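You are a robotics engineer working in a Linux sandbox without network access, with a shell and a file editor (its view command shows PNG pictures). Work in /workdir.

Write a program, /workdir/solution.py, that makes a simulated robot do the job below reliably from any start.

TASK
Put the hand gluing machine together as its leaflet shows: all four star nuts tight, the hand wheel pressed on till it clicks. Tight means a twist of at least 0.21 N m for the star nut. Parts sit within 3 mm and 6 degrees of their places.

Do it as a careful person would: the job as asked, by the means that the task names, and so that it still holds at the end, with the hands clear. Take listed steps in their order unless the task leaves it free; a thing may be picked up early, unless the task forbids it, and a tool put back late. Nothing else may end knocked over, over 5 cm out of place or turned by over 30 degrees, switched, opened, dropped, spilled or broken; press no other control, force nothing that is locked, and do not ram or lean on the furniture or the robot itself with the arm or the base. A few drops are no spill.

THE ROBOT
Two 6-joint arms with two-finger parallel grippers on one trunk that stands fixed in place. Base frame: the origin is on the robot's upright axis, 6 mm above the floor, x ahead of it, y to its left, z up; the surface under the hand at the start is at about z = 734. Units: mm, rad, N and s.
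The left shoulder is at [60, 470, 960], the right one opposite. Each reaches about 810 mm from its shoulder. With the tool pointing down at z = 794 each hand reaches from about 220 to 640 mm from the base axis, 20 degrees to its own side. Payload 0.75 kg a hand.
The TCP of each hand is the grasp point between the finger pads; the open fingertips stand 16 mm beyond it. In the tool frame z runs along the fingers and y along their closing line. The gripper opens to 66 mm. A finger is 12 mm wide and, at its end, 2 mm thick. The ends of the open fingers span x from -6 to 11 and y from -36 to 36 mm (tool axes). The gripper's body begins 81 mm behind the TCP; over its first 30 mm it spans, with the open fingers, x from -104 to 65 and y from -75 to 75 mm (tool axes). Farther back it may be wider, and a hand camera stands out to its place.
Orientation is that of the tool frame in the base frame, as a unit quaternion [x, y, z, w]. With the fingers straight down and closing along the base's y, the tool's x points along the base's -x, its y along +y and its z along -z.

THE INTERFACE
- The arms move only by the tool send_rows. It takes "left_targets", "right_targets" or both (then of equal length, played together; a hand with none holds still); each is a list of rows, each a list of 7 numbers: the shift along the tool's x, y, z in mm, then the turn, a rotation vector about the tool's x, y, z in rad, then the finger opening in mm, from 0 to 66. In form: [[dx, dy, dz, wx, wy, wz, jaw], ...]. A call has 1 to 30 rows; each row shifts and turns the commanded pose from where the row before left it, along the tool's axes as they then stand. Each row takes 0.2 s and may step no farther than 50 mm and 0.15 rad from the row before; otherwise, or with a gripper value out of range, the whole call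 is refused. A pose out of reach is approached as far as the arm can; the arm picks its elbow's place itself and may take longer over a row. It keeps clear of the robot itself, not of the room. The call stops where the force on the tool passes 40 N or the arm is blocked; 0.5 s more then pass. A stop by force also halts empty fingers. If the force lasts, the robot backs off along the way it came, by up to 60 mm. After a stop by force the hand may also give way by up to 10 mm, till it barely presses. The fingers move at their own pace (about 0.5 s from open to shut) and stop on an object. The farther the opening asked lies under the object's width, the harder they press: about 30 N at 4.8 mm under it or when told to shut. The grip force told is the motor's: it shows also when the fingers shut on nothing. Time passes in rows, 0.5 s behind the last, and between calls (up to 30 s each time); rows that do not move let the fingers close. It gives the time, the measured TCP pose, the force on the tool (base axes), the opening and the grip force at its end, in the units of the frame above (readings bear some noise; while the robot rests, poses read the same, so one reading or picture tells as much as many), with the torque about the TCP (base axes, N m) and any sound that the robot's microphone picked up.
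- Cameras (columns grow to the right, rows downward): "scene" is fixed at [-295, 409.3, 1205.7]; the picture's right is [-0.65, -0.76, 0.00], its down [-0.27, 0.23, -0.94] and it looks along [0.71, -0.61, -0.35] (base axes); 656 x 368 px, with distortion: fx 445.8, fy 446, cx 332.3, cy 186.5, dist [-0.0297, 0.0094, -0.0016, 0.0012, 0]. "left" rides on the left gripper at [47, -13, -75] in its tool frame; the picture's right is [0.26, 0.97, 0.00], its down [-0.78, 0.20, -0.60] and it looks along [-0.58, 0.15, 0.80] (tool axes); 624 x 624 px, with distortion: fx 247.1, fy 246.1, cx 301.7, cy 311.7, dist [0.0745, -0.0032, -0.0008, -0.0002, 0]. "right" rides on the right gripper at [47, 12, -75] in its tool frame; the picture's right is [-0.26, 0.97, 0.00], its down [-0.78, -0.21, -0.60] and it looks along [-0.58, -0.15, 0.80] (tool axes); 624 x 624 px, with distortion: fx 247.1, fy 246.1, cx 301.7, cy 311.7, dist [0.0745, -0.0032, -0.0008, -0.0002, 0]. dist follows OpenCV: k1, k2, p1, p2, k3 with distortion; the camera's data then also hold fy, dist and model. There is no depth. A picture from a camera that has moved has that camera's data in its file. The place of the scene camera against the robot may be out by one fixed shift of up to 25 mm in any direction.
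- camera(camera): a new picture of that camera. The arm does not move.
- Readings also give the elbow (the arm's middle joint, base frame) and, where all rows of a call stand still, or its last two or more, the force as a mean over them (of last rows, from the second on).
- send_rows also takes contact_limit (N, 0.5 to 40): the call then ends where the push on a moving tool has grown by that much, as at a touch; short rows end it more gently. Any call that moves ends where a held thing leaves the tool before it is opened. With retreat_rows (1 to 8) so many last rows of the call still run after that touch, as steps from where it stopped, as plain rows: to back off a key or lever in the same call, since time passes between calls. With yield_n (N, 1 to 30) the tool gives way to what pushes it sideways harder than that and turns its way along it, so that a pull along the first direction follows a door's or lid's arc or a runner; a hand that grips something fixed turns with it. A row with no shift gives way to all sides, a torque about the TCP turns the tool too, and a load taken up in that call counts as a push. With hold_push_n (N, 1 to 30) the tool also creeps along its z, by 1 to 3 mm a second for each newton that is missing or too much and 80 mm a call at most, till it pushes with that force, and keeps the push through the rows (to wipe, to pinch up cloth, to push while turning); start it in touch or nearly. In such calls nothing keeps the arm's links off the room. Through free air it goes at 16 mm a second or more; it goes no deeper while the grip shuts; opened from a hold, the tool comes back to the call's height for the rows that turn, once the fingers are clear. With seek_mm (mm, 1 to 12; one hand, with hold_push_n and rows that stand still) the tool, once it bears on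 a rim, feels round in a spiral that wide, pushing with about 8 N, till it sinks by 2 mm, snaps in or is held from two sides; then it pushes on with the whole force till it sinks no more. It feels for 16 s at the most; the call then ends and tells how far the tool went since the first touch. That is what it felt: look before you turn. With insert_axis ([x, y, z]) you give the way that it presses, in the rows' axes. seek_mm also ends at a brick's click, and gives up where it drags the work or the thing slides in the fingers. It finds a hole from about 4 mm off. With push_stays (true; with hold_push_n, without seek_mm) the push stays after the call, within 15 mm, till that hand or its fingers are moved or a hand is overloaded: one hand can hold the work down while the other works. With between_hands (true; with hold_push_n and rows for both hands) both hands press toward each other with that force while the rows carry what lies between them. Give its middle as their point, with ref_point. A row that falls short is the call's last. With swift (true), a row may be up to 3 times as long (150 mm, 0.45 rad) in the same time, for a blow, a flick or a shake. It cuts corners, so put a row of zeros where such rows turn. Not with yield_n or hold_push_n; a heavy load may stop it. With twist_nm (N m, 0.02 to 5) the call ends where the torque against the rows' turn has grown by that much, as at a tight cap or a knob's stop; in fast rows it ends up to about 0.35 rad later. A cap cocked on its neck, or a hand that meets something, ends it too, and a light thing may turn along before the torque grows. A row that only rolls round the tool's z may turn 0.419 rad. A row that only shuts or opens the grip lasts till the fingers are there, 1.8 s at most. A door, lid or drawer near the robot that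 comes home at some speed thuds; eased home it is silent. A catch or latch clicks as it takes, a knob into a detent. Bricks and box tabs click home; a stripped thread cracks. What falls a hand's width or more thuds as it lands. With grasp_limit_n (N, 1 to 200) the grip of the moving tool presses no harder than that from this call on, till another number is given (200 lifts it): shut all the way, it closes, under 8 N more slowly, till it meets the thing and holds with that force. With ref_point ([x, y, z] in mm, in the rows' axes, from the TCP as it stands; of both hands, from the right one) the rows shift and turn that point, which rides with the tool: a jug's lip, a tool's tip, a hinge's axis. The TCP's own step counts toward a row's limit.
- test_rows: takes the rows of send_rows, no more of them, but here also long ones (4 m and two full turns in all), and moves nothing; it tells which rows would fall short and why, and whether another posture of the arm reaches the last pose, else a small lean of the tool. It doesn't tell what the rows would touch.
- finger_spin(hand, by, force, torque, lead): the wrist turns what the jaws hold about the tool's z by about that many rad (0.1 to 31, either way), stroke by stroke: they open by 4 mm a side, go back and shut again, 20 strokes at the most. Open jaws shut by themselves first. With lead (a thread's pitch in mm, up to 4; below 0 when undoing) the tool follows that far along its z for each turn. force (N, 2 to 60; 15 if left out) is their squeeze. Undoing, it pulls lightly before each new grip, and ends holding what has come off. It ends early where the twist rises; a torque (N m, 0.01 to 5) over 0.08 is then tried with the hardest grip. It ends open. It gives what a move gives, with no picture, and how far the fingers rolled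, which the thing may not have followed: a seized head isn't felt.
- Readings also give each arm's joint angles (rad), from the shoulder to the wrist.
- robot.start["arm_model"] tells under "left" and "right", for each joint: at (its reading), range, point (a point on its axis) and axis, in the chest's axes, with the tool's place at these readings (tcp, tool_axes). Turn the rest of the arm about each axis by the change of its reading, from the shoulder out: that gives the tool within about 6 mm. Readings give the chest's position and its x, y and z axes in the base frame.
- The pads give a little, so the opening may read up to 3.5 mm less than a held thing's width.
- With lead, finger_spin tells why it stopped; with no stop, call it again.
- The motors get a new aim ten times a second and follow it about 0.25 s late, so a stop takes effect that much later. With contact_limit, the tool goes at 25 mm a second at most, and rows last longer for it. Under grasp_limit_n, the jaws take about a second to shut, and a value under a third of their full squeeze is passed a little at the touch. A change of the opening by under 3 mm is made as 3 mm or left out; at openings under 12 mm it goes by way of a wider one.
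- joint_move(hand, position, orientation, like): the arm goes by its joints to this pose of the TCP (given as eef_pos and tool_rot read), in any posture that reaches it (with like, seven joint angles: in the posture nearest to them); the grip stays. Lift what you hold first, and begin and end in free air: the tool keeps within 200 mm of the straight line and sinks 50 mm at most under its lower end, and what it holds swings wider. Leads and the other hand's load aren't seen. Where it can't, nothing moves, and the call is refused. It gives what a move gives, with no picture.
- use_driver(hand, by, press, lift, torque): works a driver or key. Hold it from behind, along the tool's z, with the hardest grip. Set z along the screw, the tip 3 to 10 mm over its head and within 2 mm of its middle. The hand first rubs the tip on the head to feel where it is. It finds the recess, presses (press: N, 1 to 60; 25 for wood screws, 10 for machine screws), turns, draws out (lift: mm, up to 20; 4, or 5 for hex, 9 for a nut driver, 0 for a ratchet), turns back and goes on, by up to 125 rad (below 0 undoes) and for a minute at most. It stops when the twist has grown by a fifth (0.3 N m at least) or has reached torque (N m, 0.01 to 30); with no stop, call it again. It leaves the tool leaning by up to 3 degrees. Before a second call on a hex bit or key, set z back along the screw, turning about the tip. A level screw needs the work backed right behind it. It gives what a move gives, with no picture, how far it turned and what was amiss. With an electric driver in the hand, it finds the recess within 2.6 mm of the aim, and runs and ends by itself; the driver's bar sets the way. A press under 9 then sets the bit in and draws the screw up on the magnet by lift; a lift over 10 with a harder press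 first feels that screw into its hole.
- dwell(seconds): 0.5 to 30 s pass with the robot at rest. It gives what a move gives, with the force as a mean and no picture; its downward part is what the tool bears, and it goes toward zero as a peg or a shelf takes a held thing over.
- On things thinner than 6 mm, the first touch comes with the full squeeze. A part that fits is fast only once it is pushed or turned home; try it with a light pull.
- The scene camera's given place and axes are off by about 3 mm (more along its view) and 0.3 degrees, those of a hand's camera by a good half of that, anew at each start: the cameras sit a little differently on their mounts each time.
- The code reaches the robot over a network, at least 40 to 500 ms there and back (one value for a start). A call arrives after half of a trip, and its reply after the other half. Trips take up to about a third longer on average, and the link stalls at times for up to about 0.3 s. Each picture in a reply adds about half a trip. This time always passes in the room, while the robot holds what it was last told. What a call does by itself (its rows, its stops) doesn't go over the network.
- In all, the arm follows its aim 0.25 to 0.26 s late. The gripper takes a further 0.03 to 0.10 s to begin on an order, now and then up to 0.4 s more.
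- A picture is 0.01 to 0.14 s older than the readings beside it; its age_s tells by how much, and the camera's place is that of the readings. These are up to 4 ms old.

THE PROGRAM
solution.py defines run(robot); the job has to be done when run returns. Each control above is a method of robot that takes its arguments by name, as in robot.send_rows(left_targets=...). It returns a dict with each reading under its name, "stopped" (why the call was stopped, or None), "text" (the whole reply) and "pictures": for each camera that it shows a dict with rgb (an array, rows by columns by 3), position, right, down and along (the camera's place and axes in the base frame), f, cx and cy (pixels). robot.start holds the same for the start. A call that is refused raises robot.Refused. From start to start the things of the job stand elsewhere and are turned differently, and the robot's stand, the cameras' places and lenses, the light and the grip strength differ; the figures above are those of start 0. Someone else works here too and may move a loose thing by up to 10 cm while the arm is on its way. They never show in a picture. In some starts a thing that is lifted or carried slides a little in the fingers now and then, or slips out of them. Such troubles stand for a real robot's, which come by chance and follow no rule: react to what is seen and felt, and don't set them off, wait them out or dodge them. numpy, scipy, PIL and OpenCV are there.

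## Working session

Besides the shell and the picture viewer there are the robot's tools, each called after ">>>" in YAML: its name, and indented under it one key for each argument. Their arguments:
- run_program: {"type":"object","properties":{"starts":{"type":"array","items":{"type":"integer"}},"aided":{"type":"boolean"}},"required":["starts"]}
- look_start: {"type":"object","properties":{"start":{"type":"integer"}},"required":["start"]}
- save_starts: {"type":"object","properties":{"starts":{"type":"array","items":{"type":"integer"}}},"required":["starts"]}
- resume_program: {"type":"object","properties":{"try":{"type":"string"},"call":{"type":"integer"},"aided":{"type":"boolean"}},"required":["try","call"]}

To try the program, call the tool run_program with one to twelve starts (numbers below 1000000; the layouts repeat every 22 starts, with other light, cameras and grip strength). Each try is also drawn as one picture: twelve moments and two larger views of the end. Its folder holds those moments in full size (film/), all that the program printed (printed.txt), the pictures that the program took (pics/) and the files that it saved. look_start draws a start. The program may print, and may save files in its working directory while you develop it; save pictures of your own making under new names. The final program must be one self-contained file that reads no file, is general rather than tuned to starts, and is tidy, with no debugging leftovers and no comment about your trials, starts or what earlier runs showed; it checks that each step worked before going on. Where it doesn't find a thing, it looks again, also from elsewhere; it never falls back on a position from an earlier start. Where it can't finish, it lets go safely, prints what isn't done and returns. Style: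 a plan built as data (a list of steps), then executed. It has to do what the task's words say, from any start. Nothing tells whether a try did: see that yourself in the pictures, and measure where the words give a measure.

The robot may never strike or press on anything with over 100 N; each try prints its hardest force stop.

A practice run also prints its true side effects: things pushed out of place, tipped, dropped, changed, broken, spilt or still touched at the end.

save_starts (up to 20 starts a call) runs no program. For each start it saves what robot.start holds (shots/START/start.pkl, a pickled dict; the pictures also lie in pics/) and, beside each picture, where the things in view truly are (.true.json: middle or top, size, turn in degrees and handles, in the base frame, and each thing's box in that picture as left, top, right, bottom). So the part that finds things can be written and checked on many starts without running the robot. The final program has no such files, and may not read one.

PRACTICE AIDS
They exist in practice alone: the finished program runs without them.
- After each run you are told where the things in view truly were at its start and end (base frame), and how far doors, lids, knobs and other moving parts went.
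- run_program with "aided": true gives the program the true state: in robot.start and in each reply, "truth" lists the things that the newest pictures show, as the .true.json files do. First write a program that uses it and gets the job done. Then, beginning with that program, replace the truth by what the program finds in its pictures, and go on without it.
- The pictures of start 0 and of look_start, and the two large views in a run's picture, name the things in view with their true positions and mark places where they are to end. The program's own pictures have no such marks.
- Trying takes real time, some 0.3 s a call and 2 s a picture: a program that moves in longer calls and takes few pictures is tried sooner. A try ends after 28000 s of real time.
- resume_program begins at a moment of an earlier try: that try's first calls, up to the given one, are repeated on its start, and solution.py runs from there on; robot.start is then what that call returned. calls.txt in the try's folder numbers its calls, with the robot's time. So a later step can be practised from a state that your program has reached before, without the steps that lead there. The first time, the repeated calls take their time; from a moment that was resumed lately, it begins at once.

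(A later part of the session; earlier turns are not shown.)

```bash
cd /workdir; cat src/f_find.py
```

```text
from e_models import *
# ---------------------------------------------------------------- finding things

CELL = 2.5
AREA = (80, -830), (780, 480)
ROUGH_TABLE = 738
SCORE = operator.itemgetter(1)


def tints(rgb):
    """How much redder and how much bluer than green each pixel is."""
    tones = np.log(rgb.astype(np.float32) + 8)
    return tones[..., ::2] - tones[..., 1:2]


def grid(low, high, cell, z):
    x, y = np.meshgrid(np.arange(low[0], high[0], cell), np.arange(low[1], high[1], cell), indexing="ij")
    return np.dstack([x, y, np.full_like(x, z)])


def fill(image, cells, value):
    """Fills the convex hull of the cells (row, column)."""
    cv2.fillConvexPoly(image, cv2.convexHull((16 * cells[:, ::-1]).astype(np.int32)), value, shift=4)


def wood_tint(pictures, table):
    """The tint of the bench as one camera sees it."""
    seen = []
    for picture in pictures:
        pixels = picture.project(grid((260, -450), (580, 300), 8.0, table))
        seen.append(tints(sample(picture.rgb, pixels)[sample(free_view(picture, 6), pixels) > 0]))
    seen = np.concatenate(seen)
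    return np.median(seen[seen @ [1, -1] > 0.15], axis=0)


def colours(picture, wood):
    """Masks of the green, yellow, red and grey pixels."""
    rgb = cv2.GaussianBlur(picture.rgb, (0, 0), 0.7)
    u, v = np.moveaxis(tints(rgb) - wood, -1, 0)
    green = (u < -0.32) & (v > u)
    yellow = ~green & (v < -0.2) & (u < -0.6 * v)
    red = ~yellow & (u > 0.14)
    grey = ~(green | yellow | red) & ((v - u > 0.5 * (wood[0] - wood[1])) | (rgb[..., 0] < 65))
    return np.dstack([green, yellow, red, grey]).astype(np.uint8)


class PlanView:
    """Level slices through a part of the bench, telling for each cell what colour the pictures see there."""

    LEVELS = np.array([0, 8, 15, 25, 35, 46])

    def __init__(self, pictures, woods, low, high, table):
        self.cells = grid(low, high, CELL, table)
        votes = np.zeros((len(self.LEVELS), *self.cells.shape[:2], 4), np.float32)
        seen = np.zeros((*votes.shape[:3], 1), np.float32)
        for picture in pictures:
            masks, free = colours(picture, woods[picture.chain]), free_view(picture, 5)
            for k, level in enumerate(self.LEVELS):
                pixels = picture.project(self.cells + level * Z)
                sight = picture.eye - self.cells - level * Z
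                weight = (sample(free, pixels) * 1e5 * sight[..., 2] / np.maximum(norm(sight), 200) ** 3)[..., None]
                votes[k] += sample(masks, pixels) * weight
                seen[k] += weight
        bare = seen - votes.sum(-1, keepdims=True)
        self.bare = (bare / (seen + 0.3))[0, ..., 0] > 0.6
        self.shares = votes / (0.7 * (votes + bare) + 0.3 * seen + 0.05)
        wood = cv2.morphologyEx(self.bare.astype(np.uint8), cv2.MORPH_OPEN, np.ones((5, 5)))
        self.bench = cv2.morphologyEx(wood, cv2.MORPH_CLOSE, np.ones((90, 90)))

    def strike_out(self, corners):
        """Forgets the colours where a known thing stands."""
        mask = np.zeros(self.bare.shape, np.uint8)
        fill(mask, (corners - self.cells[0, 0])[:, :2] / CELL, 1)
        self.shares[:, mask > 0] = 0

    def match(self, solids, colour, rest):
        """For each cell, how well the solids' footprint there is filled with the colour, and nothing around it."""
        solids = [apply(rest, solid) for solid in solids]
        corners = np.vstack(solids)
        half = int(abs(corners[:, :2]).max() / CELL) + 5
        inside = np.zeros((2 * half + 1, 2 * half + 1), np.float32)
        for solid in solids:
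            fill(inside, solid[:, :2] / CELL + half, 1)
        around = cv2.dilate(inside, np.ones((7, 7))) - cv2.dilate(inside, np.ones((3, 3)))
        level = abs(self.LEVELS - 0.8 * solids[0][:, 2].max() - 0.2 * solids[0][:, 2].min()).argmin()
        share = np.minimum(self.shares[level][..., colour].sum(-1), 1) ** 2
        return cv2.filter2D(share, -1, inside / inside.sum() - 1.6 * around / around.sum())

    def guesses(self, solids, colour, rests, apart):
        """Yields the likely places of a thing, best first, each as the poses `rests` there, best first."""
        matches = np.array([self.match(solids, colour, rest) for rest in rests], np.float16)
        best = matches.max(0) * (0.5 + 0.5 * self.bench)
        while best.max() > 0.1:
            i, j = np.unravel_index(best.argmax(), best.shape)
            self.last = best[i, j]  #DEV
            yield [shifted(rests[k], self.cells[i, j]) for k in np.argsort(-matches[:, i, j])]
            cv2.circle(best, (int(j), int(i)), int(apart / CELL), 0, -1)


def best_views(pictures, point, screens, count=6):
    """The nearest pictures that show the point."""
    pictures = sorted(pictures, key=lambda picture: norm(picture.eye - point))
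    return list(itertools.islice((p for p in pictures if in_sight(p, point[None], screens)[0]), count))


def leaflet_solid(points, frame):
    """The tent that the leaflet forms, from the spots on its sloping face behind the machine."""
    local = apply(inv(frame), points)
    local = local[(local[:, 0] > 80) & (norm(local[:, :2]) < 620) & (abs(local[:, 2] - 160) < 140)]
    face = local[:0]
    for a, b, c in np.random.default_rng(0).choice(local, (300, 3)):
        normal = unit(np.cross(b - a, c - a))
        near = abs((local - a) @ normal) < 2
        if 0.3 < abs(normal[2]) < 0.7 and near.sum() > len(face):
            face = local[near]
    normal = np.linalg.svd(face - face.mean(0), full_matrices=False)[2][2]
    axes = pose(face.mean(0) * [1, 1, 0], heading(-normal * normal[2]) * Z)
    face, slope = apply(inv(axes), face), abs(normal[2]) / norm(normal[:2])
    sides = np.sort(face[:, 1])
    first = (np.searchsorted(sides, sides + LEAFLET_WIDTH) - np.arange(len(sides))).argmax()
    last = sides[sides < sides[first] + LEAFLET_WIDTH][-1]
    span, foot, depth = (last - LEAFLET_WIDTH - 8, sides[first] + LEAFLET_WIDTH + 8), -slope * face[:, 2].mean(), slope * LEAFLET_HEIGHT
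    return apply(frame @ axes, stacked(((foot, foot + 2 * depth), span, 0), ((foot + depth,), span, LEAFLET_HEIGHT)))


@dataclass(eq=False)
class Thing:
    kind: Kind
    pose: np.ndarray
    fitted: bool = False

    @property
    def middle(self):
        return apply(self.pose, self.kind.shape.middle)


class Bench:
    """What is known of the workplace: the machine's frame, the parts, and what else stands in the way."""

    def __init__(self, chains, pictures):
        points = calibrate(chains, pictures)
        self.woods = {chain: wood_tint([p for p in pictures if p.chain is chain], ROUGH_TABLE) for chain in chains}
        frame = self.find_frame(pictures)
        self.frame = pose(frame[:3, 3], heading(frame[:3, 0]) * Z)
        self.table = self.frame[2, 3]
        level = self.frame @ inv(frame)
        for chain in chains:
            chain.foot = level @ chain.foot
        for picture in pictures:
            picture.place()
        self.walls = [(Shape([solid], step=50), np.eye(4))
                      for solid in (leaflet_solid(apply(level, points), self.frame), PLATFORM)]
        self.things, self.holders, self.ground = [], [], []
        self.kept = None, None

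    def find_frame(self, pictures):
        view = PlanView(pictures, self.woods, (150, -650), (700, 350), ROUGH_TABLE)
        slack = np.array([10, 10, 10, 0.01, 0.01, 0.1])
        rests = [pose(turn=a * DEG * Z) for a in range(0, 180, 4)]
        for guess, *_ in itertools.islice(view.guesses(FRAME.solids[:1], GREEN, rests, 30), 4):
            views = best_views(pictures, guess[:3, 3] + 50 * Z, [], 10)
            place, _ = max((fit(FRAME, guess @ pose(turn=a * Z), views[:5], slack, reach=12) for a in (0, np.pi)), key=SCORE)
            place, score = fit(FRAME, place, views, slack)
            if score > 0.5:
                return place
        raise Trouble("the machine's frame was not found")

    def screens(self, but=None):
        """Everything that can hide something, as shapes with their poses."""
        return [(FRAME, self.frame), *self.walls, *((t.kind.shape, t.pose) for t in self.things if t is not but)]

    def terrain(self, but=None):
        """The terrain without one of the parts; the last one is kept while nothing moves."""
        obstacles = self.screens(but) + self.holders
        state = np.array([place for _, place in obstacles]).tobytes()
        if state != self.kept[0]:
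            self.kept = state, Terrain(self.table, obstacles)
        return self.kept[1]

    def missing(self, kind):
        return kind.count - sum(thing.kind is kind for thing in self.things)

    def find(self, kind, view, pictures, rest):
        """Looks for the missing parts of a kind, lying as in the pose `rest`; returns the ones found."""
        shape, found = kind.shape, []
        rest = shifted(rest, -apply(rest, shape.middle) * [1, 1, 0])
        rests = [pose(turn=a * DEG * Z) @ rest for a in range(0, 180, 10 if shape.radius > 40 else 20)]
        slack = np.array([10, 10, 1.5, 0.003, 0.003, 0.3])
        for shown, place in self.screens():
            view.strike_out(apply(place, shown.corners))
        places = view.guesses(shape.solids, kind.colour, rests, min(shape.radius, 35))
        beside = [[t.pose @ pose(x * X)] for t in self.things for x in (72, -72) if kind.holder is t.kind.holder is CRADLE]
        for guesses in itertools.islice(itertools.chain(beside, places), 14):
            if not self.missing(kind):
                break
            middle, screens = apply(guesses[0], shape.middle), self.screens()
            views = best_views(pictures, middle, screens)
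            guesses = guesses[:1 if shape.radius > 40 else 3]
            if kind.folds == 1 or rest[2, 2] < 0.9:
                body = apply(guesses[0], shape.solids[0].mean(0)) if kind is STEEL else middle
                guesses += [pose(body, np.pi * Z) @ shifted(guess, -body) for guess in guesses]
            place, _ = max((fit(shape, guess, views, slack, screens=screens, reach=7) for guess in guesses), key=SCORE)
            place, score = fit(shape, place, views, slack, screens=screens)
            thing = Thing(kind, place)
            log("guess", kind.name, thing.middle, "%.2f" % score)  #DEV
            if score > kind.proof and all(norm(thing.middle - other.middle) > 15 for other in self.things):
                found.append(thing)
                self.things.append(thing)
        return found

    def take_stock(self, pictures):
        """Finds the parts as they are supplied, and notes their holders and the ground that they stand on."""
        view = PlanView(pictures, self.woods, *AREA, self.table)
        for kind in filter(self.missing, KINDS):
            for thing in self.find(kind, view, pictures, pose(kind.raised * Z)):
                self.ground.append(thing.middle[:2])
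                if kind.holder:
                    self.holders.append((Shape(kind.holder, step=50), thing.pose))
```

```bash
cd /workdir; cat src/g_plan.py
```

```text
from f_find import *
# ---------------------------------------------------------------- room for the hand

def surface(solids, step):
    """Points along the edges and over the faces of solids."""
    shape = Shape(solids, step=0.7 * step)
    shares = np.array([(i, j, 24 - i - j) for i in range(25) for j in range(25 - i)]) / 24
    faces = np.vstack([shares @ solid[corners] for solid in solids for corners in ConvexHull(solid).simplices])
    points = np.vstack([shape.corners, shape.edges[:, 0], thinned(faces, step)])
    return points[shape.distance(points) > -1]


FINGER_POINTS = surface(finger_solids(0)[:1], 8)
BODY_POINTS = np.vstack([surface(BODY, 16), [point for point in surface(BODY, 7) if point[2] > -112]])
HAND_CORNERS = hand_shape(40).corners[hand_shape(40).corners[:, 2] > -150]


def hand_points(opening):
    return np.vstack([*mirrored(FINGER_POINTS + opening / 2 * Y, "y"), BODY_POINTS])


def grounded(tools, table):
    """For each pose of the tool, whether the hand comes too near the bench."""
    heights = tools[:, 2, :3] @ HAND_CORNERS.T + tools[:, 2, 3:] - table
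    return (heights < np.clip(-0.15 * HAND_CORNERS[:, 2], 1.4, 12)).any(1)


def folded(chain, q):
    """For each posture, whether the hand comes too near its own forearm."""
    elbow, wrist, tools = chain.links(q)
    forearm = np.einsum("ni,nij->nj", unit(elbow - wrist), tools[:, :3, :3])
    spokes = HAND_CORNERS + chain.hand * Z
    return ((spokes ** 2).sum(1) - np.maximum(forearm @ spokes.T, 0) ** 2 < 48 ** 2).any(1)


class Terrain:
    """The heights of all that stands on the bench, swollen by each of several margins."""

    MARGINS = (1, 2, 3, 5, 8, 13, 20)
    CORNER, SIZE, UNIT = np.array([0, -900]), np.array([1000, 1700]), 1.25

    def __init__(self, table, obstacles):
        self.table = table
        heights = np.zeros(self.SIZE, np.uint8)
        for shape, place in obstacles:
            planes = shape.faces @ inv(place)
            for solid, faces in zip(shape.solids, np.split(planes, shape.first[1:])):
                self.draw(heights, apply(place, solid), faces)
        self.maps = []
        for growth in np.diff((0, *self.MARGINS)):
            disc = norm(grid((-growth, -growth), (growth + 1, growth + 1), 1, 0)) < growth + 0.3
            heights = cv2.dilate(heights, disc.astype(np.uint8))
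            heights = cv2.add(heights, (heights > 0) * np.uint8(round(growth / self.UNIT)))
            self.maps.append(heights)

    def draw(self, heights, corners, faces):
        low, high = (np.clip(edge[:2] - self.CORNER, 0, self.SIZE).astype(int) for edge in (corners.min(0), corners.max(0) + 1))
        under = faces[:, 2] < -0.01
        cells = grid(low + self.CORNER, high + self.CORNER, 1.0, self.table)
        tops = -(cells @ faces[:, :3].T + faces[:, 3]) / np.where(under, faces[:, 2], np.maximum(faces[:, 2], 1e-3))
        top = tops[..., ~under].min(-1)
        top = np.clip(top / self.UNIT + 0.5, 0, 255) * (top >= tops[..., under].max(-1))
        patch = heights[low[0]:high[0], low[1]:high[1]]
        np.maximum(patch, top.astype(np.uint8), out=patch)

    def clearance(self, poses, points):
        """For each pose of a body of points, the widest margin that it keeps; 0 where it keeps none."""
        result = np.zeros(len(poses))
        points = np.vstack([points.T, np.ones(len(points))]).astype(np.float32)
        poses = shifted(poses, -np.r_[self.CORNER - 0.5, self.table])[:, :3].astype(np.float32)
        for first in range(0, len(poses), 100):
            x, y, z = (poses[first:first + 100] @ points).transpose(1, 0, 2)
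            cell = np.clip(x, 0, self.SIZE[0] - 1).astype(np.int32) * int(self.SIZE[1]) + np.clip(y, 0, self.SIZE[1] - 1).astype(np.int32)
            which = np.broadcast_to(np.arange(len(z))[:, None], z.shape)
            kept, z = result[first:first + 100], np.maximum(z / self.UNIT, 0)
            kept[:] = self.MARGINS[-1]
            for heights, narrower in zip(self.maps[::-1], (0, *self.MARGINS)[-2::-1]):
                hit = z < heights.take(cell)
                z, cell, which = z[hit], cell[hit], which[hit]
                kept[which] = narrower
        return result

    def arm_clearance(self, chain, q, points, sag=0):
        """The same for postures of an arm, with its forearm and the points that ride on its tool."""
        elbow, wrist, tools = chain.links(q)
        forearms = np.tile(np.eye(4), (len(q), 1, 1))
        forearms[:, :3, 0], forearms[:, :3, 1], forearms[:, :3, 3] = elbow - wrist, unit(np.cross(Z, elbow - wrist)), wrist
        underside = grid((0, -36), (1, 37), 0.05, -45)[:, ::240].reshape(-1, 3)
        return self.clearance(shifted(tools, -sag * Z), points) * (self.clearance(forearms, underside) >= 8)


# ---------------------------------------------------------------- choosing grasps

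@dataclass
class Grasps:
    tools: np.ndarray   # the tool's poses in the part's axes
    widths: np.ndarray
    handicaps: np.ndarray


@functools.cache
def grasps_of(kind):
    """All the ways of pinching a part in which the hand touches it nowhere else."""
    found = []
    for (point, line, width, handicap), side in itertools.product(kind.pinches, (1, -1)):
        hand = hand_shape(width + 2)
        for angle, depth in itertools.product(range(0, 360, 10), (8.5, 11, 13)):
            ahead = rot(angle * DEG * line) @ -Z
            tool = pose(point, np.column_stack([np.cross(side * line, ahead), side * line, ahead]))
            tool = tool @ pose((0 if kind is NUT else -3.5, 0, -depth))
            if hand.distance(apply(inv(tool), kind.shape.cloud)).min() > 0 and kind.shape.distance(apply(tool, hand.corners)).min() > 0.5:
                found.append((tool, width, handicap + 0.12 * (depth - 8.5)))
    return Grasps(*map(np.array, zip(*found)))


def ease(chain, tools, table):
    """Postures for tool poses, and a cost for how awkward each is; infinite where it is out of reach."""
    q, room = chain.inverse(tools)
    cost = 3 * (1 + tools[:, 2, 2]) + 5 * np.maximum(0.25 - room, 0) + 8 * np.maximum(0.8 - q[:, 2], 0)
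    cost[room < 0] = np.inf
    if (room >= 0).any():
        cost[room >= 0] += np.where(grounded(tools[room >= 0], table) | folded(chain, q[room >= 0]), np.inf, 0)
    return q, cost


def holds(chain, terrain, kind, places, lift, spare, among):
    """The cost of holding a part, for each of its places, each of its turns and each grasp `among` its grasps.

    There must be room for fingers `spare` wider than the part, and reach to shift it by `lift`.
    """
    grasps = grasps_of(kind)
    turned_places = np.asarray(places)[:, None] @ kind.turns
    costs = np.full((len(places), len(kind.turns), len(among)), np.inf)
    p, t, g = np.nonzero(turned_places[..., 2, :3] @ grasps.tools[among, :3, 2].T < -0.3)
    if len(p):
        tools, widths = turned_places[p, t] @ grasps.tools[among[g]], grasps.widths[among[g]]
        _, first, same = np.unique((tools[:, :3].reshape(-1, 12) @ np.sqrt(np.arange(101, 113)) + widths).round(4), True, True)
        tools, widths = tools[first], widths[first]
        q, cost = ease(chain, tools, terrain.table)
        lifted, strain = ease(chain, shifted(tools, lift), terrain.table)
        cost = np.where(abs(lifted - q).max(1) < 1.2, 0.7 * cost + 0.3 * strain, np.inf)
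        for width in np.unique(widths[np.isfinite(cost)]):
            chosen = np.isfinite(cost) & (widths == width)
            room = terrain.arm_clearance(chain, q[chosen], hand_points(min(width + spare, OPEN)))
            cost[chosen] += np.where(room > 0, 12 / (room + 1e-9) ** 1.5, np.inf)
        costs[p, t, g] = cost[same]
    return costs


# ---------------------------------------------------------------- choosing moves

@dataclass
class Move:
    """How one arm takes a part from where it is to where it lets it go."""

    cost: float
    chain: Chain = None
    thing: Thing = None
    grasp: int = 0
    origin: np.ndarray = None
    target: np.ndarray = None
    drop: float = 0     # how far short of the target the hand lets go


COST = operator.attrgetter("cost")
NO_MOVE = Move(np.inf)
PICK_SPARE, RELEASE_SPARE = 11, 8


def pick_costs(bench, chain, thing):
    """The cost of picking a part up, for each of its turns and each grasp."""
    handicaps = grasps_of(thing.kind).handicaps
    return holds(chain, bench.terrain(thing), thing.kind, [thing.pose], 45 * Z, PICK_SPARE, np.arange(len(handicaps)))[0] + handicaps


def seat_costs(bench, chain, step):
    """The cost of fitting a part, for each of the step's drops, each turn and each grasp."""
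    handicaps = grasps_of(step.kind).handicaps
    square = np.flatnonzero(handicaps < ROUGH)
    seat, way = bench.frame @ pose(step.seat), bench.frame[:3, :3] @ step.way
    costs = np.full((len(step.drops), len(step.kind.turns), len(handicaps)), np.inf)
    for cost, drop in zip(costs, step.drops):
        cost[:, square] = holds(chain, bench.terrain(), step.kind, [shifted(seat, drop * way)], (step.start - drop) * way,
                                RELEASE_SPARE, square)[0] + 1.5 * drop / max(step.slide, 1)
    if step.action == "screw":
        stroke = np.cumprod([np.roll(costs, n, axis=1) < costs + 4 for n in range(1, 7)], axis=0).sum(0)
        costs += np.array([np.inf, 4, 2.5, 1.5, 1, 0.5, 0])[stroke]
    return costs


def best_move(chain, thing, picks, puts, places, drops):
    """The cheapest move, from the costs of picking the part up and of putting it down at each of the places."""
    total = picks.min(0) + puts
    place, turn, grasp = np.unravel_index(total.argmin(), total.shape)
    turns = thing.kind.turns
    return Move(total.min(), chain, thing, grasp, thing.pose @ turns[picks[:, grasp].argmin()], places[place] @ turns[turn], drops[place])


def spread(costs, tools, count):
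    """The numbers of so many cheap grasps that differ from each other."""
    costs, chosen = costs.copy(), []
    while len(chosen) < count and np.isfinite(costs.min()):
        chosen.append(costs.argmin())
        costs += 1.5 * np.exp(-2 * ((tools - tools[chosen[-1]])[:, :3, :3] ** 2).sum((1, 2)))
        costs[chosen[-1]] = np.inf
    return np.array(chosen, int)


def free_spots(bench, thing, rests, count, rng):
    """Poses on free ground among the parts, at which the part could be set down as in one of `rests`."""
    shape, hull = thing.kind.shape, ConvexHull(bench.ground).equations
    spots = grid(*AREA, 12.0, bench.table).reshape(-1, 3)
    spots = spots[(spots[:, :2] @ hull[:, :2].T + hull[:, 2]).max(1) < 15]
    rests = [shifted(rest, -apply(rest, shape.middle) * [1, 1, 0]) for rest in rests]
    places = np.array([pose(spot, rng.uniform(0, 2 * np.pi) * Z) @ rng.choice(rests) for spot in rng.choice(spots, 12 * count)])
    return places[bench.terrain(thing).clearance(places, thinned(shape.cloud, 10)) >= 13][:count]


def staging(bench, picks, thing, needs, rests, rng):
    """The best move that sets a part down where it can be taken again with one of the grasps that are needed.

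    `picks` and `needs` hold, for each arm, the cost of each grasp now and afterwards.
    """
    kind, grasps = thing.kind, grasps_of(thing.kind)
    places = free_spots(bench, thing, rests, 1200 // (2 + len(kind.turns)), rng)
    if not len(places):
        return NO_MOVE
    after = np.full(len(places), 60.0)
    for chain, need in needs.items():
        need = np.where(grounded(grasps.tools, kind.shape.low[2]), np.inf, need + grasps.handicaps)
        among = spread(need, grasps.tools, 12)
        costs = holds(chain, bench.terrain(thing), kind, places, 45 * Z, PICK_SPARE + 4, among) + need[among]
        after = np.minimum(after, costs.min((1, 2), initial=np.inf))
    order = np.argsort(after)[:len(places) // 2 + 1]
    places, after, moves = places[order], after[order], [NO_MOVE]
    for chain, pick in picks.items():
        among = spread(pick.min(0), grasps.tools, 16)
        puts = np.full((len(places), *pick.shape), np.inf, np.float32)
        puts[..., among] = holds(chain, bench.terrain(thing), kind, places, 45 * Z, PICK_SPARE + 4, among) + after[:, None, None]
        moves.append(best_move(chain, thing, pick, puts, places, np.zeros(len(places))))
    return min(moves, key=COST)


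# ---------------------------------------------------------------- finding a way through the air

def raised(chain, q, height):
    """A posture like q with the hand so much higher, drawn in where the arm would not reach."""
    _, wrist, tool = chain.links(q)
    reach = wrist - chain.foot[:3, 3]
    longest = max(norm(reach), 0.972 * (chain.upper + chain.fore))
    share = np.sqrt(longest ** 2 - (reach[2] + height) ** 2) / norm(reach[:2])
    high = chain.inverse(shifted(tool, height * Z + min(share - 1, 0) * reach * [1, 1, 0]))[0]
    high[4] = min(high[4], max(q[4], 1.9))
    return np.clip(q + wrap(high - q), chain.range[:, 0] + 0.03, chain.range[:, 1] - 0.03)


def route(chain, terrain, start, goal, points):
    """Two chains of postures from start to goal: one up and across over everything, and one down."""
    def sampled(a, b):
        return np.linspace(a, b, int(norm((b - a) * [50, 50, 40, 20, 20, 10])) + 2)

    def margin(q, sag=0):
        return (terrain.arm_clearance(chain, q, points, sag) * ~folded(chain, q)).min()

    def flying(q):
        tools = chain.forward(q)
        return (tools[:, 2, :3] @ points.T + tools[:, 2, 3:]).min() > terrain.table + 58 and margin(q, 10)

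    def ladder(q):
        rungs, least = [q], min(margin(q[None]) - 1, 3)
        for height in (20, 25, 30, 30, 35, 40, 45, 50):
            higher = raised(chain, rungs[-1], height)
            if margin(sampled(rungs[-1], higher)) < least:
                break
            rungs.append(higher)
        return [(rungs[:n + 1], flying(rung[None])) for n, rung in enumerate(rungs)]

    pairs = sorted(itertools.product(ladder(start), ladder(goal)), key=lambda pair: len(pair[0][0]) + len(pair[1][0]))
    middle = chain.inverse(parked(chain))[0]
    for wanted, detour in itertools.product((20, 8), (False, True)):
        for (up, first), (down, last) in pairs:
            via = [np.where([0, 1, 1, 1, 1, 0], middle, (up[-1] + down[-1]) / 2)] * detour
            legs = itertools.pairwise([up[-1], *via, down[-1]])
            if min(first, last) >= wanted and all(flying(sampled(a, b)) >= wanted for a, b in legs):
                return up + via + down[-1:], down[::-1]
    raise Trouble("there is no free way for the arm")


def parked(chain):
    return pose((330, chain.shoulder[1], 1050), pointing_down(0))
import f_find; f_find.Terrain = Terrain  #DEV
```

```bash
cd /workdir; cat src/h_work.py src/i_job.py dev/devrun.py dev/sub.py dev/m.py dev/an.py dev/t16.py dev/bench.py; cat solution.py
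```

```text
from g_plan import *
# ---------------------------------------------------------------- handling parts

def show(*a):  #DEV
    for f in SHOW: f(*a)  #DEV
SHOW = []  #DEV
def mm(v): return v * [1, 1, 1, 1 / DEG, 1 / DEG, 1 / DEG]  #DEV
class Lost(Trouble):
    """A part is not where it was thought to be."""


class Worker(Arm):
    """An arm that picks parts up, measures them in its fingers, and puts them in place."""

    def __init__(self, robot, name):
        super().__init__(robot, name)
        self.bench = None
        self.load = None        # the part in the fingers
        self.held = np.eye(4)   # its pose in the tool's axes
        self.hold_width = 0.0

    def travel(self, tool):
        """Takes the hand, with what it holds, over everything to a pose."""
        points = hand_points(max(self.width, self.opening) + 3)
        if self.load:
            points = np.vstack([points, apply(self.held, thinned(self.load.kind.shape.cloud, 8))])
        goal = self.chain.inverse(tool)[0]
        if abs(goal - self.goal).max() > 0.02:
            across, down = route(self.chain, self.bench.terrain(), self.goal, goal, points)
            self.follow(self.paced(across, 38), rest=1)
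            if len(down) > 1:
                self.follow(self.paced(down, 22), rest=1)

    def measure(self, thing, pictures):
        """Refines the pose of a loose part."""
        shape = thing.kind.shape
        slack = np.array([6, 6, 2, 0.01, 0.01, 0.15])
        place, score = fit(shape, thing.pose, pictures, slack, screens=self.bench.screens(thing), reach=4)
        log("   measure", thing.kind.name, mm(difference(place, thing.pose)), "%.2f" % score)  #DEV
        show("measure", pictures[-1], [(shape, place)], score)  #DEV
        if score < 0.7 * thing.kind.proof:
            raise Lost(f"the {thing.kind.name} is not where it was")
        thing.pose = place

    def measure_load(self, picture):
        """Refines the pose of the part in the fingers."""
        shape, prior = self.load.kind.shape, picture.tool @ self.held
        slack = np.array([2, 0.7, 2, 0.015, 0.06, 0.015])
        place, score = fit(shape, prior, [picture], slack, picture.tool @ pose((3, 0, 9)), self.bench.screens())
        log("   in hand", mm(difference(inv(picture.tool) @ place, self.held)), "%.2f" % score)  #DEV
        show("inhand", picture, [(shape, place)], score)  #DEV
        self.held = inv(picture.tool) @ place

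    def sighted_frame(self, pictures, frame, point):
        """The machine's frame as this arm sees it from near a point of it."""
        screens = self.bench.screens()[1:] + ([(self.load.kind.shape, pictures[-1].tool @ self.held)] if self.load else [])
        slack = np.array([3, 3, 3, 0.005, 0.005, 0.005])
        place, score = fit(FRAME, frame, pictures, slack, frame @ pose(point), screens)
        log("   frame", mm(difference(inv(frame) @ place @ pose(point), pose(point))), "%.2f" % score)  #DEV
        show("frame", pictures[-1], [(FRAME, place)] + screens[-1:], score)  #DEV
        return place if score > 0.3 else frame

    def pick(self, move):
        """Closes in on a part under the camera's eye, pinches it and lifts it clear."""
        thing, grasps = move.thing, grasps_of(move.thing.kind)
        grasp, width = grasps.tools[move.grasp], grasps.widths[move.grasp]
        thing.pose = move.origin
        tool = thing.pose @ grasp
        roomy = self.bench.terrain(thing).clearance(tool[None], hand_points(width + 18))[0] >= 5
        self.opening = min(width + (18 if roomy else PICK_SPARE), OPEN)
        rim = apply(thing.pose, thing.kind.shape.corners)[:, 2].max() - apply(tool, hand_points(self.opening))[:, 2].min()
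        above = (min(rim, 25) + 4) * unit(Z - tool[2, 1] * tool[:3, 1])
        self.travel(shifted(tool, above + 25 * Z))
        pictures = [self.picture()]
        self.measure(thing, pictures)
        self.line(shifted(thing.pose @ grasp, above))
        self.measure(thing, pictures + [self.picture()])
        tool = thing.pose @ grasp
        self.settle(shifted(tool, above), 10 * Z, (1.5, 1.5, 3))
        self.line(tool, 10)
        self.settle(tool, 10 * Z, (1, 1, 1.2), 3)
        slip = difference(inv(tool) @ self.tool, np.eye(4))
        self.grip(thing.kind.shut)
        log("   gripped", self.width, width, mm(slip))  #DEV
        if not -4.5 < self.width - width < 3 and not (grasps.handicaps[move.grasp] > ROUGH and self.width > 12):
            self.release(OPEN, above)
            raise Lost(f"the fingers missed the {thing.kind.name}")
        self.bench.things.remove(thing)
        self.load, self.hold_width = thing, self.width
        self.held = inv(grasp @ pose(slip[:3] * [1, 0, 1], slip[3:] * Y))
        self.line(shifted(self.tool, 35 * Z), 10)
        self.measure_load(self.picture())

    def release(self, opening, away):
        """Stops pressing, opens the fingers and draws the hand back."""
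        self.grip(opening)
        self.load = None
        self.line(shifted(self.tool, away), 12)

    def advance(self, target, way, speed=5):
        """Moves the held part to a pose against `way`; returns by how much something keeps it back."""
        self.line(target @ inv(self.held), speed, free=False)
        lag = self.miss()[:3] @ way
        if lag < 2:
            self.learn()
        return lag

    def set_down(self, move):
        """Sets the held part down on the bench."""
        thing = self.load
        self.travel(shifted(move.target, 35 * Z) @ inv(self.held))
        self.measure_load(self.picture())
        above = shifted(move.target, 6 * Z) @ inv(self.held)
        self.line(above)
        self.settle(above, self.held[:3, 3], (2, 2, 2))
        for depth in (1, 4, 7):
            if self.advance(shifted(move.target, -depth * Z), Z) > 1.5:
                break
        thing.pose = shifted(move.target, difference(self.tool @ self.held, move.target)[:3] * [1, 1, 0])
        self.bench.things.append(thing)
        self.release(self.hold_width + PICK_SPARE + 2, 45 * Z)
        self.measure(thing, [self.picture()])

    def line_up(self, move, step):
        """Brings the held part just before the mouth of its seat; returns the frame as seen from there."""
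        frame, seat, way = self.bench.frame, inv(self.bench.frame) @ move.target, np.array(step.way)
        self.travel(frame @ shifted(seat, step.start * way + step.aside * X) @ inv(self.held))
        for stops in ([step.start * way + step.aside * X, (step.entry + 12) * way + step.aside * X, (step.entry + 4) * way], []):
            picture = self.picture()
            self.measure_load(picture)
            frame = self.sighted_frame([picture], frame, step.seat + step.entry * way)
            for stop in stops:
                self.line(frame @ shifted(seat, stop) @ inv(self.held), 12)
        return frame

    def insert(self, target, way, entry, end):
        """Feeds the held part in till it is `end` short of the target or stuck; returns how far short it is."""
        def height():
            return (apply(self.tool, self.held[:3, 3]) - target[:3, 3]) @ way

        poised = shifted(target, np.clip(height(), entry + 2, entry + 5) * way)
        self.settle(poised @ inv(self.held), self.held[:3, 3], 0.6 + 1.4 * abs(way))
        across = np.linalg.svd(way[None])[2][1:]
        nudges = iter([radius * np.array([np.cos(2.4 * n), np.sin(2.4 * n)]) @ across for n, radius in enumerate(np.linspace(1.5, 4, 9))])
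        nudge, stride = np.zeros(3), 8
        while height() > end + 1.2:
            aim = max(height() - stride, end - 2.5)
            lag = self.advance(shifted(target, aim * way + nudge), way, stride / 2)
            log("    insert", "aim %.1f at %.1f" % (aim, height()), mm(difference(inv(target) @ self.tool @ self.held, np.eye(4))))  #DEV
            stride = 16 if lag < 2 else 7
            if lag > 3.5 and height() > end + 1.2:
                nudge = next(nudges, None)
                if nudge is None or height() < end + 2.2:
                    break
        return height()

    def check_seat(self, thing, step, frame):
        picture = self.picture()
        frame = self.sighted_frame([picture], frame, step.seat)
        seat = frame @ inv(self.bench.frame) @ thing.pose
        place, score = fit(thing.kind.shape, seat, [picture], np.array([3, 3, 5, 0.05, 0.05, 0.05]), screens=self.bench.screens(thing))
        log("   SEAT", thing.kind.name, mm(difference(inv(frame) @ place, inv(frame) @ seat)), "%.2f" % score)  #DEV
        show("seat", picture, [(thing.kind.shape, place)], score)  #DEV

    def lower(self, move, step):
        """Lowers the held part into its seat and lets go."""
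        thing, frame = self.load, self.line_up(move, step)
        target, way = frame @ inv(self.bench.frame) @ move.target, frame[:3, :3] @ step.way
        short = self.insert(target, way, step.entry, move.drop)
        log("   short", short, move.drop)  #DEV
        thing.pose, thing.fitted = move.target, True
        self.bench.things.append(thing)
        self.release(grasps_of(thing.kind).widths[move.grasp] + RELEASE_SPARE, 30 * Z)
        self.check_seat(thing, step, frame)
from h_work import *
# ---------------------------------------------------------------- the job

SURVEY = {  # places of the hand, with yaw, pitch and roll in degrees
    "left": [(300, 150, 1030, 135, -45, -15), (450, 250, 1030, 165, -30, 0), (450, 250, 1030, 180, -30, 15),
             (400, 50, 980, -165, -45, -15), (350, 200, 980, -90, -15, 15), (450, -50, 980, -75, 30, 15),
             (400, -50, 980, 105, -30, 0), (300, 200, 980, 0, -15, -30), (450, 300, 1030, 15, 0, -30)],
    "right": [(450, -400, 980, -75, -15, 30), (450, -250, 980, -105, -45, 0), (450, -100, 980, -75, 30, 15),
              (450, -500, 1000, 180, -30, -15), (400, -650, 980, -165, -45, 15), (350, -500, 1030, -135, -45, 15),
              (300, -650, 980, -150, -45, -15), (350, -600, 980, 15, -30, 0), (250, -650, 1030, -15, 30, 30),
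              (400, -650, 980, 105, -15, -30), (450, -150, 980, 120, -15, 0), (400, 0, 980, -150, -45, -15),
              (250, -200, 1030, -165, -45, 15), (300, -300, 980, 135, -30, -30), (300, -500, 980, 90, -45, 0)],
}


class Job:
    def __init__(self, robot):
        self.workers = {worker.chain: worker for worker in (Worker(robot, name) for name in SURVEY)}
        self.rng = np.random.default_rng(0)
        self.bench = None

    def survey(self):
        """Pictures of the whole bench from high above it, by one arm after the other."""
        def go(worker, tool, rest):
            worker.follow(worker.paced(np.linspace(worker.goal, worker.nominal.inverse(tool)[0], 12), 38), rest=rest)

        pictures = []
        for worker, other in itertools.permutations(self.workers.values()):
            go(other, parked(other.chain), 0)
            for view in np.array(SURVEY[worker.name]):
                go(worker, pose(view[:3], pointing_down(*view[3:] * DEG)), 3)
                pictures.append(worker.picture())
        return pictures

    def prepare(self):
        pictures = self.survey()
        self.bench = Bench(list(self.workers), pictures)
        for worker in self.workers.values():
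            worker.bench = self.bench
            worker.read(worker.reply)
        self.bench.take_stock(pictures)

    def call(self, chain):
        """The arm that is to work next, once the other one is out of its way."""
        for other in self.workers.values():
            if other.chain is not chain and norm(difference(other.tool, parked(other.chain))[:3]) > 30:
                other.travel(parked(other.chain))
        return self.workers[chain]

    def choose(self, step):
        """The best next move for a step, and whether it fits the part or only sets it down for a better grasp."""
        bench = self.bench
        seats = {chain: seat_costs(bench, chain, step) for chain in self.workers}
        picks = {thing: {chain: pick_costs(bench, chain, thing) for chain in self.workers}
                 for thing in bench.things if thing.kind is step.kind and not thing.fitted}
        places = [bench.frame @ pose(step.seat)] * len(step.drops)
        direct = min((best_move(chain, thing, picks[thing][chain], seats[chain], places, step.drops)
                      for thing in picks for chain in seats), key=COST)
        ease_of = {thing: min(cost.min() for cost in picks[thing].values()) for thing in picks}
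        thing = min(ease_of, key=ease_of.get)
        if direct.cost > ease_of[thing] + min(cost.min() for cost in seats.values()) + 3:
            needs = {chain: cost.min((0, 1)) for chain, cost in seats.items()}
            staged = staging(bench, picks[thing], thing, needs, [pose(-step.kind.shape.low[2] * Z)], self.rng)
            if staged.cost + 2 < direct.cost:
                return staged, False
        return direct, True

    def carry_out(self, step):
        for _ in range(4):
            move, final = self.choose(step)
            if not np.isfinite(move.cost):
                raise Trouble(f"no grasp was found for the {step.kind.name}")
            worker = self.call(move.chain)
            log("MOVE", step.kind.name, step.where, worker.name, "cost %.1f" % move.cost, "final", final, "drop", move.drop, "grasp", mm(difference(grasps_of(step.kind).tools[move.grasp], pose(turn=pointing_down(0)))), "t", worker.reply["t"])  #DEV
            worker.pick(move)
            if final:
                return getattr(worker, step.action)(move, step)
            worker.set_down(move)
"""development wrapper: logging, overlays, snapshots"""
import sys,os,pickle,time,glob,traceback;sys.path[:0]=['/workdir/dev','/workdir/src']
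from i_job import *
import i_job,h_work,f_find
from view import draw
cv2.setNumThreads(1)
try:
    import ctypes
    for l in glob.glob(os.path.dirname(np.__file__)+'/../numpy.libs/*openblas*'): ctypes.CDLL(l).scipy_openblas_set_num_threads64_(1)
except Exception as e: print(e)
np.set_printoptions(suppress=True,precision=1,linewidth=200)
class Count:
    def __init__(s,robot,n=0): s._r=robot;s.start=robot.start;s.Refused=robot.Refused;s.n=n;s.f=open('rec.pkl','wb');s.truth=None
    def __getattr__(s,name):
        if name.startswith('__'): raise AttributeError(name)
        def call(**kw):
            r=getattr(s._r,name)(**kw);s.n+=1;s.truth=r.get('truth') or s.truth
            pickle.dump((name,kw,{k:v for k,v in r.items() if k!='pictures'},s.n),s.f);s.f.flush();return r
        return call
FIX=[*KINDS,*PLAN,FRAME,*[k.shape for k in KINDS]]
def dump(obj,path):
    class P(pickle.Pickler):
        def persistent_id(s,o):
            if isinstance(o,Count):return 'robot'
            if isinstance(o,Terrain):return 'none'
            for i,f in enumerate(FIX):
                if o is f:return i
    P(open(path,'wb')).dump(obj)
def load(path,robot=None):
    class U(pickle.Unpickler):
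        def persistent_load(s,i):return robot if i=='robot' else None if i=='none' else FIX[i]
    o=U(open(path,'rb')).load()
    return o
def rundir(run,start='*'):return glob.glob(f'/workdir/runs/{int(run):03d}_*start{start}')[0]
class D:robot=None;job=None
def setup(robot,n=0):
    D.robot=robot=Count(robot,n);LOG[0]=True;os.makedirs('dbg',exist_ok=True);os.makedirs('snap',exist_ok=True);os.makedirs('pk',exist_ok=True)
    f=open('log.txt','w');import a_base
    a_base.print=lambda *a,**k:print('%4d'%robot.n,*a,file=f,flush=True)
    def sh(label,p,things,score):
        c=things[-1] if label=='frame' and things[-1][0] is not FRAME else things[0]
        cv2.imwrite('dbg/%04d_%s.jpg'%(robot.n,label),draw(p,things,center=apply(c[1],c[0].middle),half=min(c[0].radius*1.2+(25 if label=='frame' else 8),110),n=420,label='%d %s %.2f'%(robot.n,label,score)))
    SHOW[:]=[sh];old=Arm.picture
    def pic(s):
        p=old(s);p.id=robot.n;pickle.dump((s.name,p.angles,p.opening,p.focal,p.middle,p.dist),open('pk/%d'%p.id,'wb'));return p
    Arm.picture=pic
    return robot
def snap(*extra):
    dump((D.job,extra),'snap/%d.pkl'%D.robot.n);log('SNAP')
def resume(robot,run,start,n):
    robot=setup(robot,n);D.job,extra=load(rundir(run,start)+'/snap/%d.pkl'%n,robot);D.job.bench.kept=None,None
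    return D.job,extra
def getpic(run,start,n,job):
    d=rundir(run,start);name,angles,opening,f,m,dist=pickle.load(open(d+'/pk/%d'%n,'rb'))
    ids=sorted(int(f) for f in os.listdir(d+'/pk'));fs=sorted(glob.glob(d+'/pics/*.png'),key=lambda f:int(os.path.basename(f).split('_')[0]))
    rgb=cv2.imread(fs[ids.index(n)-len(ids)])[...,::-1]
    p=Picture(dict(rgb=rgb,f=f[0],fy=f[1],cx=m[0],cy=m[1],dist=dist),next(w.chain for w in job.workers.values() if w.name==name),angles,opening);p.id=n;return p
def sub(f,a,b,n=1):
    f='/workdir/src/'+f+'.py' if '/' not in f else f
    s=open(f).read();assert s.count(a)>=1,('missing',f,a);assert n==0 or s.count(a)==n,('many',s.count(a),f,a);open(f,'w').write(s.replace(a,b))
import sys,glob,cv2
from mont import mont
d=glob.glob(f'/workdir/runs/{int(sys.argv[1]):03d}_*start{sys.argv[2]}')[0];pat=sys.argv[3] if len(sys.argv)>3 else '';a,b=(int(sys.argv[4]),int(sys.argv[5])) if len(sys.argv)>5 else(0,99999)
F=[f for f in sorted(glob.glob(d+'/dbg/*.jpg')) if any(p in f.split('/')[-1] for p in pat.split(',')) and a<=int(f.split('/')[-1][:4])<=b][:24]
mont([cv2.imread(f) if len(F)<=12 else cv2.resize(cv2.imread(f),(320,320),interpolation=cv2.INTER_AREA) for f in F],min(len(F),4) if len(F)<=12 else 6,'/tmp/a.png')
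from devrun import *
from view import *
def recs(run,start='*'):
    f=open(rundir(run,start)+'/rec.pkl','rb');out={}
    while True:
        try: r=pickle.load(f);out[r[3]]=r[:3]
        except Exception: return out
def job(run,start,n):
    ns=sorted(int(os.path.basename(f)[:-4]) for f in glob.glob(rundir(run,start)+'/snap/*'));m=max([x for x in ns if x<=n] or ns[:1])
    J=load(rundir(run,start)+'/snap/%d.pkl'%m)[0];J.bench.kept=None,None;J.w={w.name:w for w in J.workers.values()};return J
def nearest(J,w,reply,k=3):
    w.read(reply);B=J.bench;out=[]
    for i,s in enumerate(finger_solids(w.width)+BODY):
        P=surface([s],2.5)
        for j,(sh,pl) in enumerate(B.screens()+B.holders):
            L=apply(inv(pl)@w.tool,P);d=sh.distance(L);out.append((d.min(),i,j,P[d.argmin()],L[d.argmin()]))
    for o in sorted(out,key=lambda o:o[0])[:k]:print('d %.1f hand solid %d obstacle %d'%o[:3],'tool pt',o[3],'obst pt',o[4])
def inframe(run,start,ns,J):
    "pictures whose poses are given in the machine frame's axes"
    P=[]
    for n in ns:
        p=getpic(run,start,n,J);F,sc=fit(FRAME,J.bench.frame,[p],np.array([3,3,3,.005,.005,.005]),screens=J.bench.screens()[1:])
        p.pose=inv(F)@p.pose;p.tool=inv(F)@p.tool;p.eye=p.pose[:3,3];P.append(p)
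    return P
# dry run of the planner on cached benches
from bench import *
from i_job import *
import i_job
for s in eval(sys.argv[1]):
    ch,P,B=bench(s);t0=time.time();out=[];J=Job.__new__(Job);J.workers={c:h for h,c in ch.items()};J.bench=B;J.rng=np.random.default_rng(0)
    Q={c:c.inverse(parked(c))[0] for c in ch.values()};tr=0
    for st in PLAN:
        if not any(t.kind is st.kind and not t.fitted for t in B.things):continue
        o=st.kind.name.split()[-1][:3]+':'
        for _ in range(3):
            m,fin=J.choose(st)
            if not np.isfinite(m.cost):o+='X';break
            o+='%.0f%s'%(m.cost,J.workers[m.chain][0])+('v%d'%m.drop if m.drop else '');G=grasps_of(st.kind);g=G.tools[m.grasp];c=m.chain;t=time.time()
            try:
                pts=hand_points(G.widths[m.grasp]+14);q=c.inverse(shifted(m.origin@g,40*Z))[0];route(c,B.terrain(),Q[c],q,pts)
                pts=np.vstack([hand_points(G.widths[m.grasp]+3),apply(inv(g),thinned(st.kind.shape.cloud,8))]);q2=c.inverse(shifted(m.target@g,B.frame[:3,:3]@st.way*st.start if fin else 35*Z))[0];route(c,B.terrain(m.thing),q,q2,pts);Q[c]=q2
            except Trouble:
                o+='!route';f=sys.exc_info()[2].tb_next.tb_frame.f_locals
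                if len(sys.argv)>2:print(st.kind.name,f['start'],f['goal'],[[int(x[1]) for x in f['ladder'](f[k])] for k in('start','goal')],[f['margin'](f[k][None]) for k in('start','goal')],folded(c,np.array([f['start'],f['goal']])))
            tr+=time.time()-t;m.thing.pose=m.target
            if fin:m.thing.fitted=True;break
            o+='>'
        out.append(o)
    print(s,'%.0fs(%.0f)'%(time.time()-t0,tr),' '.join(out),flush=True)
from surv import *
from view import *
import f_find,pickle
from f_find import *
cv2.setNumThreads(1)
def bench(s,fresh=False):
    ch,P,T,pts=survey(s);f_find.calibrate=lambda c,p:pts
    B=Bench(list(ch.values()),P)
    if fresh: B.take_stock(P);pickle.dump(([(KINDS.index(t.kind),t.pose) for t in B.things],B.holders,B.ground),open(f'/workdir/dev/cal/b{s}.pkl','wb'))
    else:
        t,B.holders,B.ground=pickle.load(open(f'/workdir/dev/cal/b{s}.pkl','rb'));B.things=[Thing(KINDS[k],p) for k,p in t]
    return ch,P,B
if __name__=='__main__':
    for s in eval(sys.argv[1]):
        L=[];f_find.log=lambda *a:L.append(a);t=time.time();ch,P,B=bench(s,True)
        print(s,'%.0fs'%(time.time()-t),[k.name for k in KINDS if B.missing(k)],' '.join(k.name.split()[-1][:3]+':'+','.join(l[3][2:] for l in L if l[1]==k.name) for k in KINDS),'steel yaw %d'%next((heading(t.pose[:3,0])/DEG for t in B.things if t.kind is STEEL),999))
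import sys; sys.path[:0]=['/workdir/dev']
from devrun import *
def run(robot):
    J,_=resume(robot,17,2,528);st=PLAN[19]
    move,final=J.choose(st);w=J.call(move.chain);log(inv(J.bench.frame)@move.target@grasps_of(WHEEL).tools[move.grasp]);w.pick(move);frame=w.line_up(move,st)
    target=frame@inv(J.bench.frame)@move.target;way=frame[:3,:3]@st.way
    H=lambda:mm(difference(inv(frame)@w.tool@w.held,inv(frame)@target))
    w.settle(shifted(target,25*way)@inv(w.held),w.held[:3,3],(.6,2,.6))
    for h in(20,16,12,8,4,0,-4,-8,-12,-17,-22,-28,-34):
        lag=w.advance(shifted(target,h*way),way,20);log('h',h,lag,H(),w.reply['right_wrist_torque'])
        if h in(8,-8,-22) or w.heard: w.measure_load(w.picture())
        if w.heard:break
    w.follow([w.angles],free=False);th=w.load;th.pose=move.target;th.fitted=True;J.bench.things.append(th)
    w.release(66,30*Z);w.check_seat(th,st,frame)
    st=PLAN[16]
    move,final=J.choose(st);w=J.call(move.chain);w.pick(move);frame=w.line_up(move,st)
    target=frame@inv(J.bench.frame)@move.target
    w.insert(target,Z,14.5,8.6)
    def tool(a,h):return shifted(target,h*Z)@pose(turn=a*Z)@inv(w.held)
    def rep(t):log(t,'h %.2f'%H()[2],H()[:2],'q5 %.3f lag %.1f'%(w.angles[5],w.miss()[5]*1e3),'T',w.reply['right_wrist_torque'],'w',w.width,w.reply['right_grasp_force'],w.heard,'t',w.reply['t'],'done %.2f'%done)
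    a=done=0
    for stroke in range(12):
        d=np.arange(1,15)*np.pi/7.7;q=w.chain.inverse(np.array([tool(a-x,8.6-(done+x)*.2-2) for x in d]))[0];n=np.argmax(np.r_[(abs(q[:,5])>2.95)|(abs(np.diff(np.r_[w.angles[5],q[:,5]]))>1),True]);q0=w.angles[5]
        try:
            if n:w.follow(q[:n],free=False,twist_nm=.15)
        except Trouble as e:log(e)
        a-=w.angles[5]-q0;done+=w.angles[5]-q0;rep('turn')
        if w.adrift:break
        h=8.6-done*.2;w.follow([w.angles],free=False);w.grip(42)
        q=w.chain.inverse(np.array([tool(a+x,h) for x in np.arange(1,15)*np.pi/7]))[0];n=np.argmax(np.r_[(abs(q[:,5])>2.9)&(np.arange(14)>2),True])
        w.follow(q[:n]);a+=n*np.pi/7;rep('back')
        try:w.grip(0,grasp_limit_n=10)
        except Trouble as e:log(e);w.adrift=False
        rep('regrip')
    w.grip(0,grasp_limit_n=200);rep('hard')
    for i in range(25):
        w.follow([w.goal+[0,0,0,0,0,.03]],free=False);rep('slow')
```

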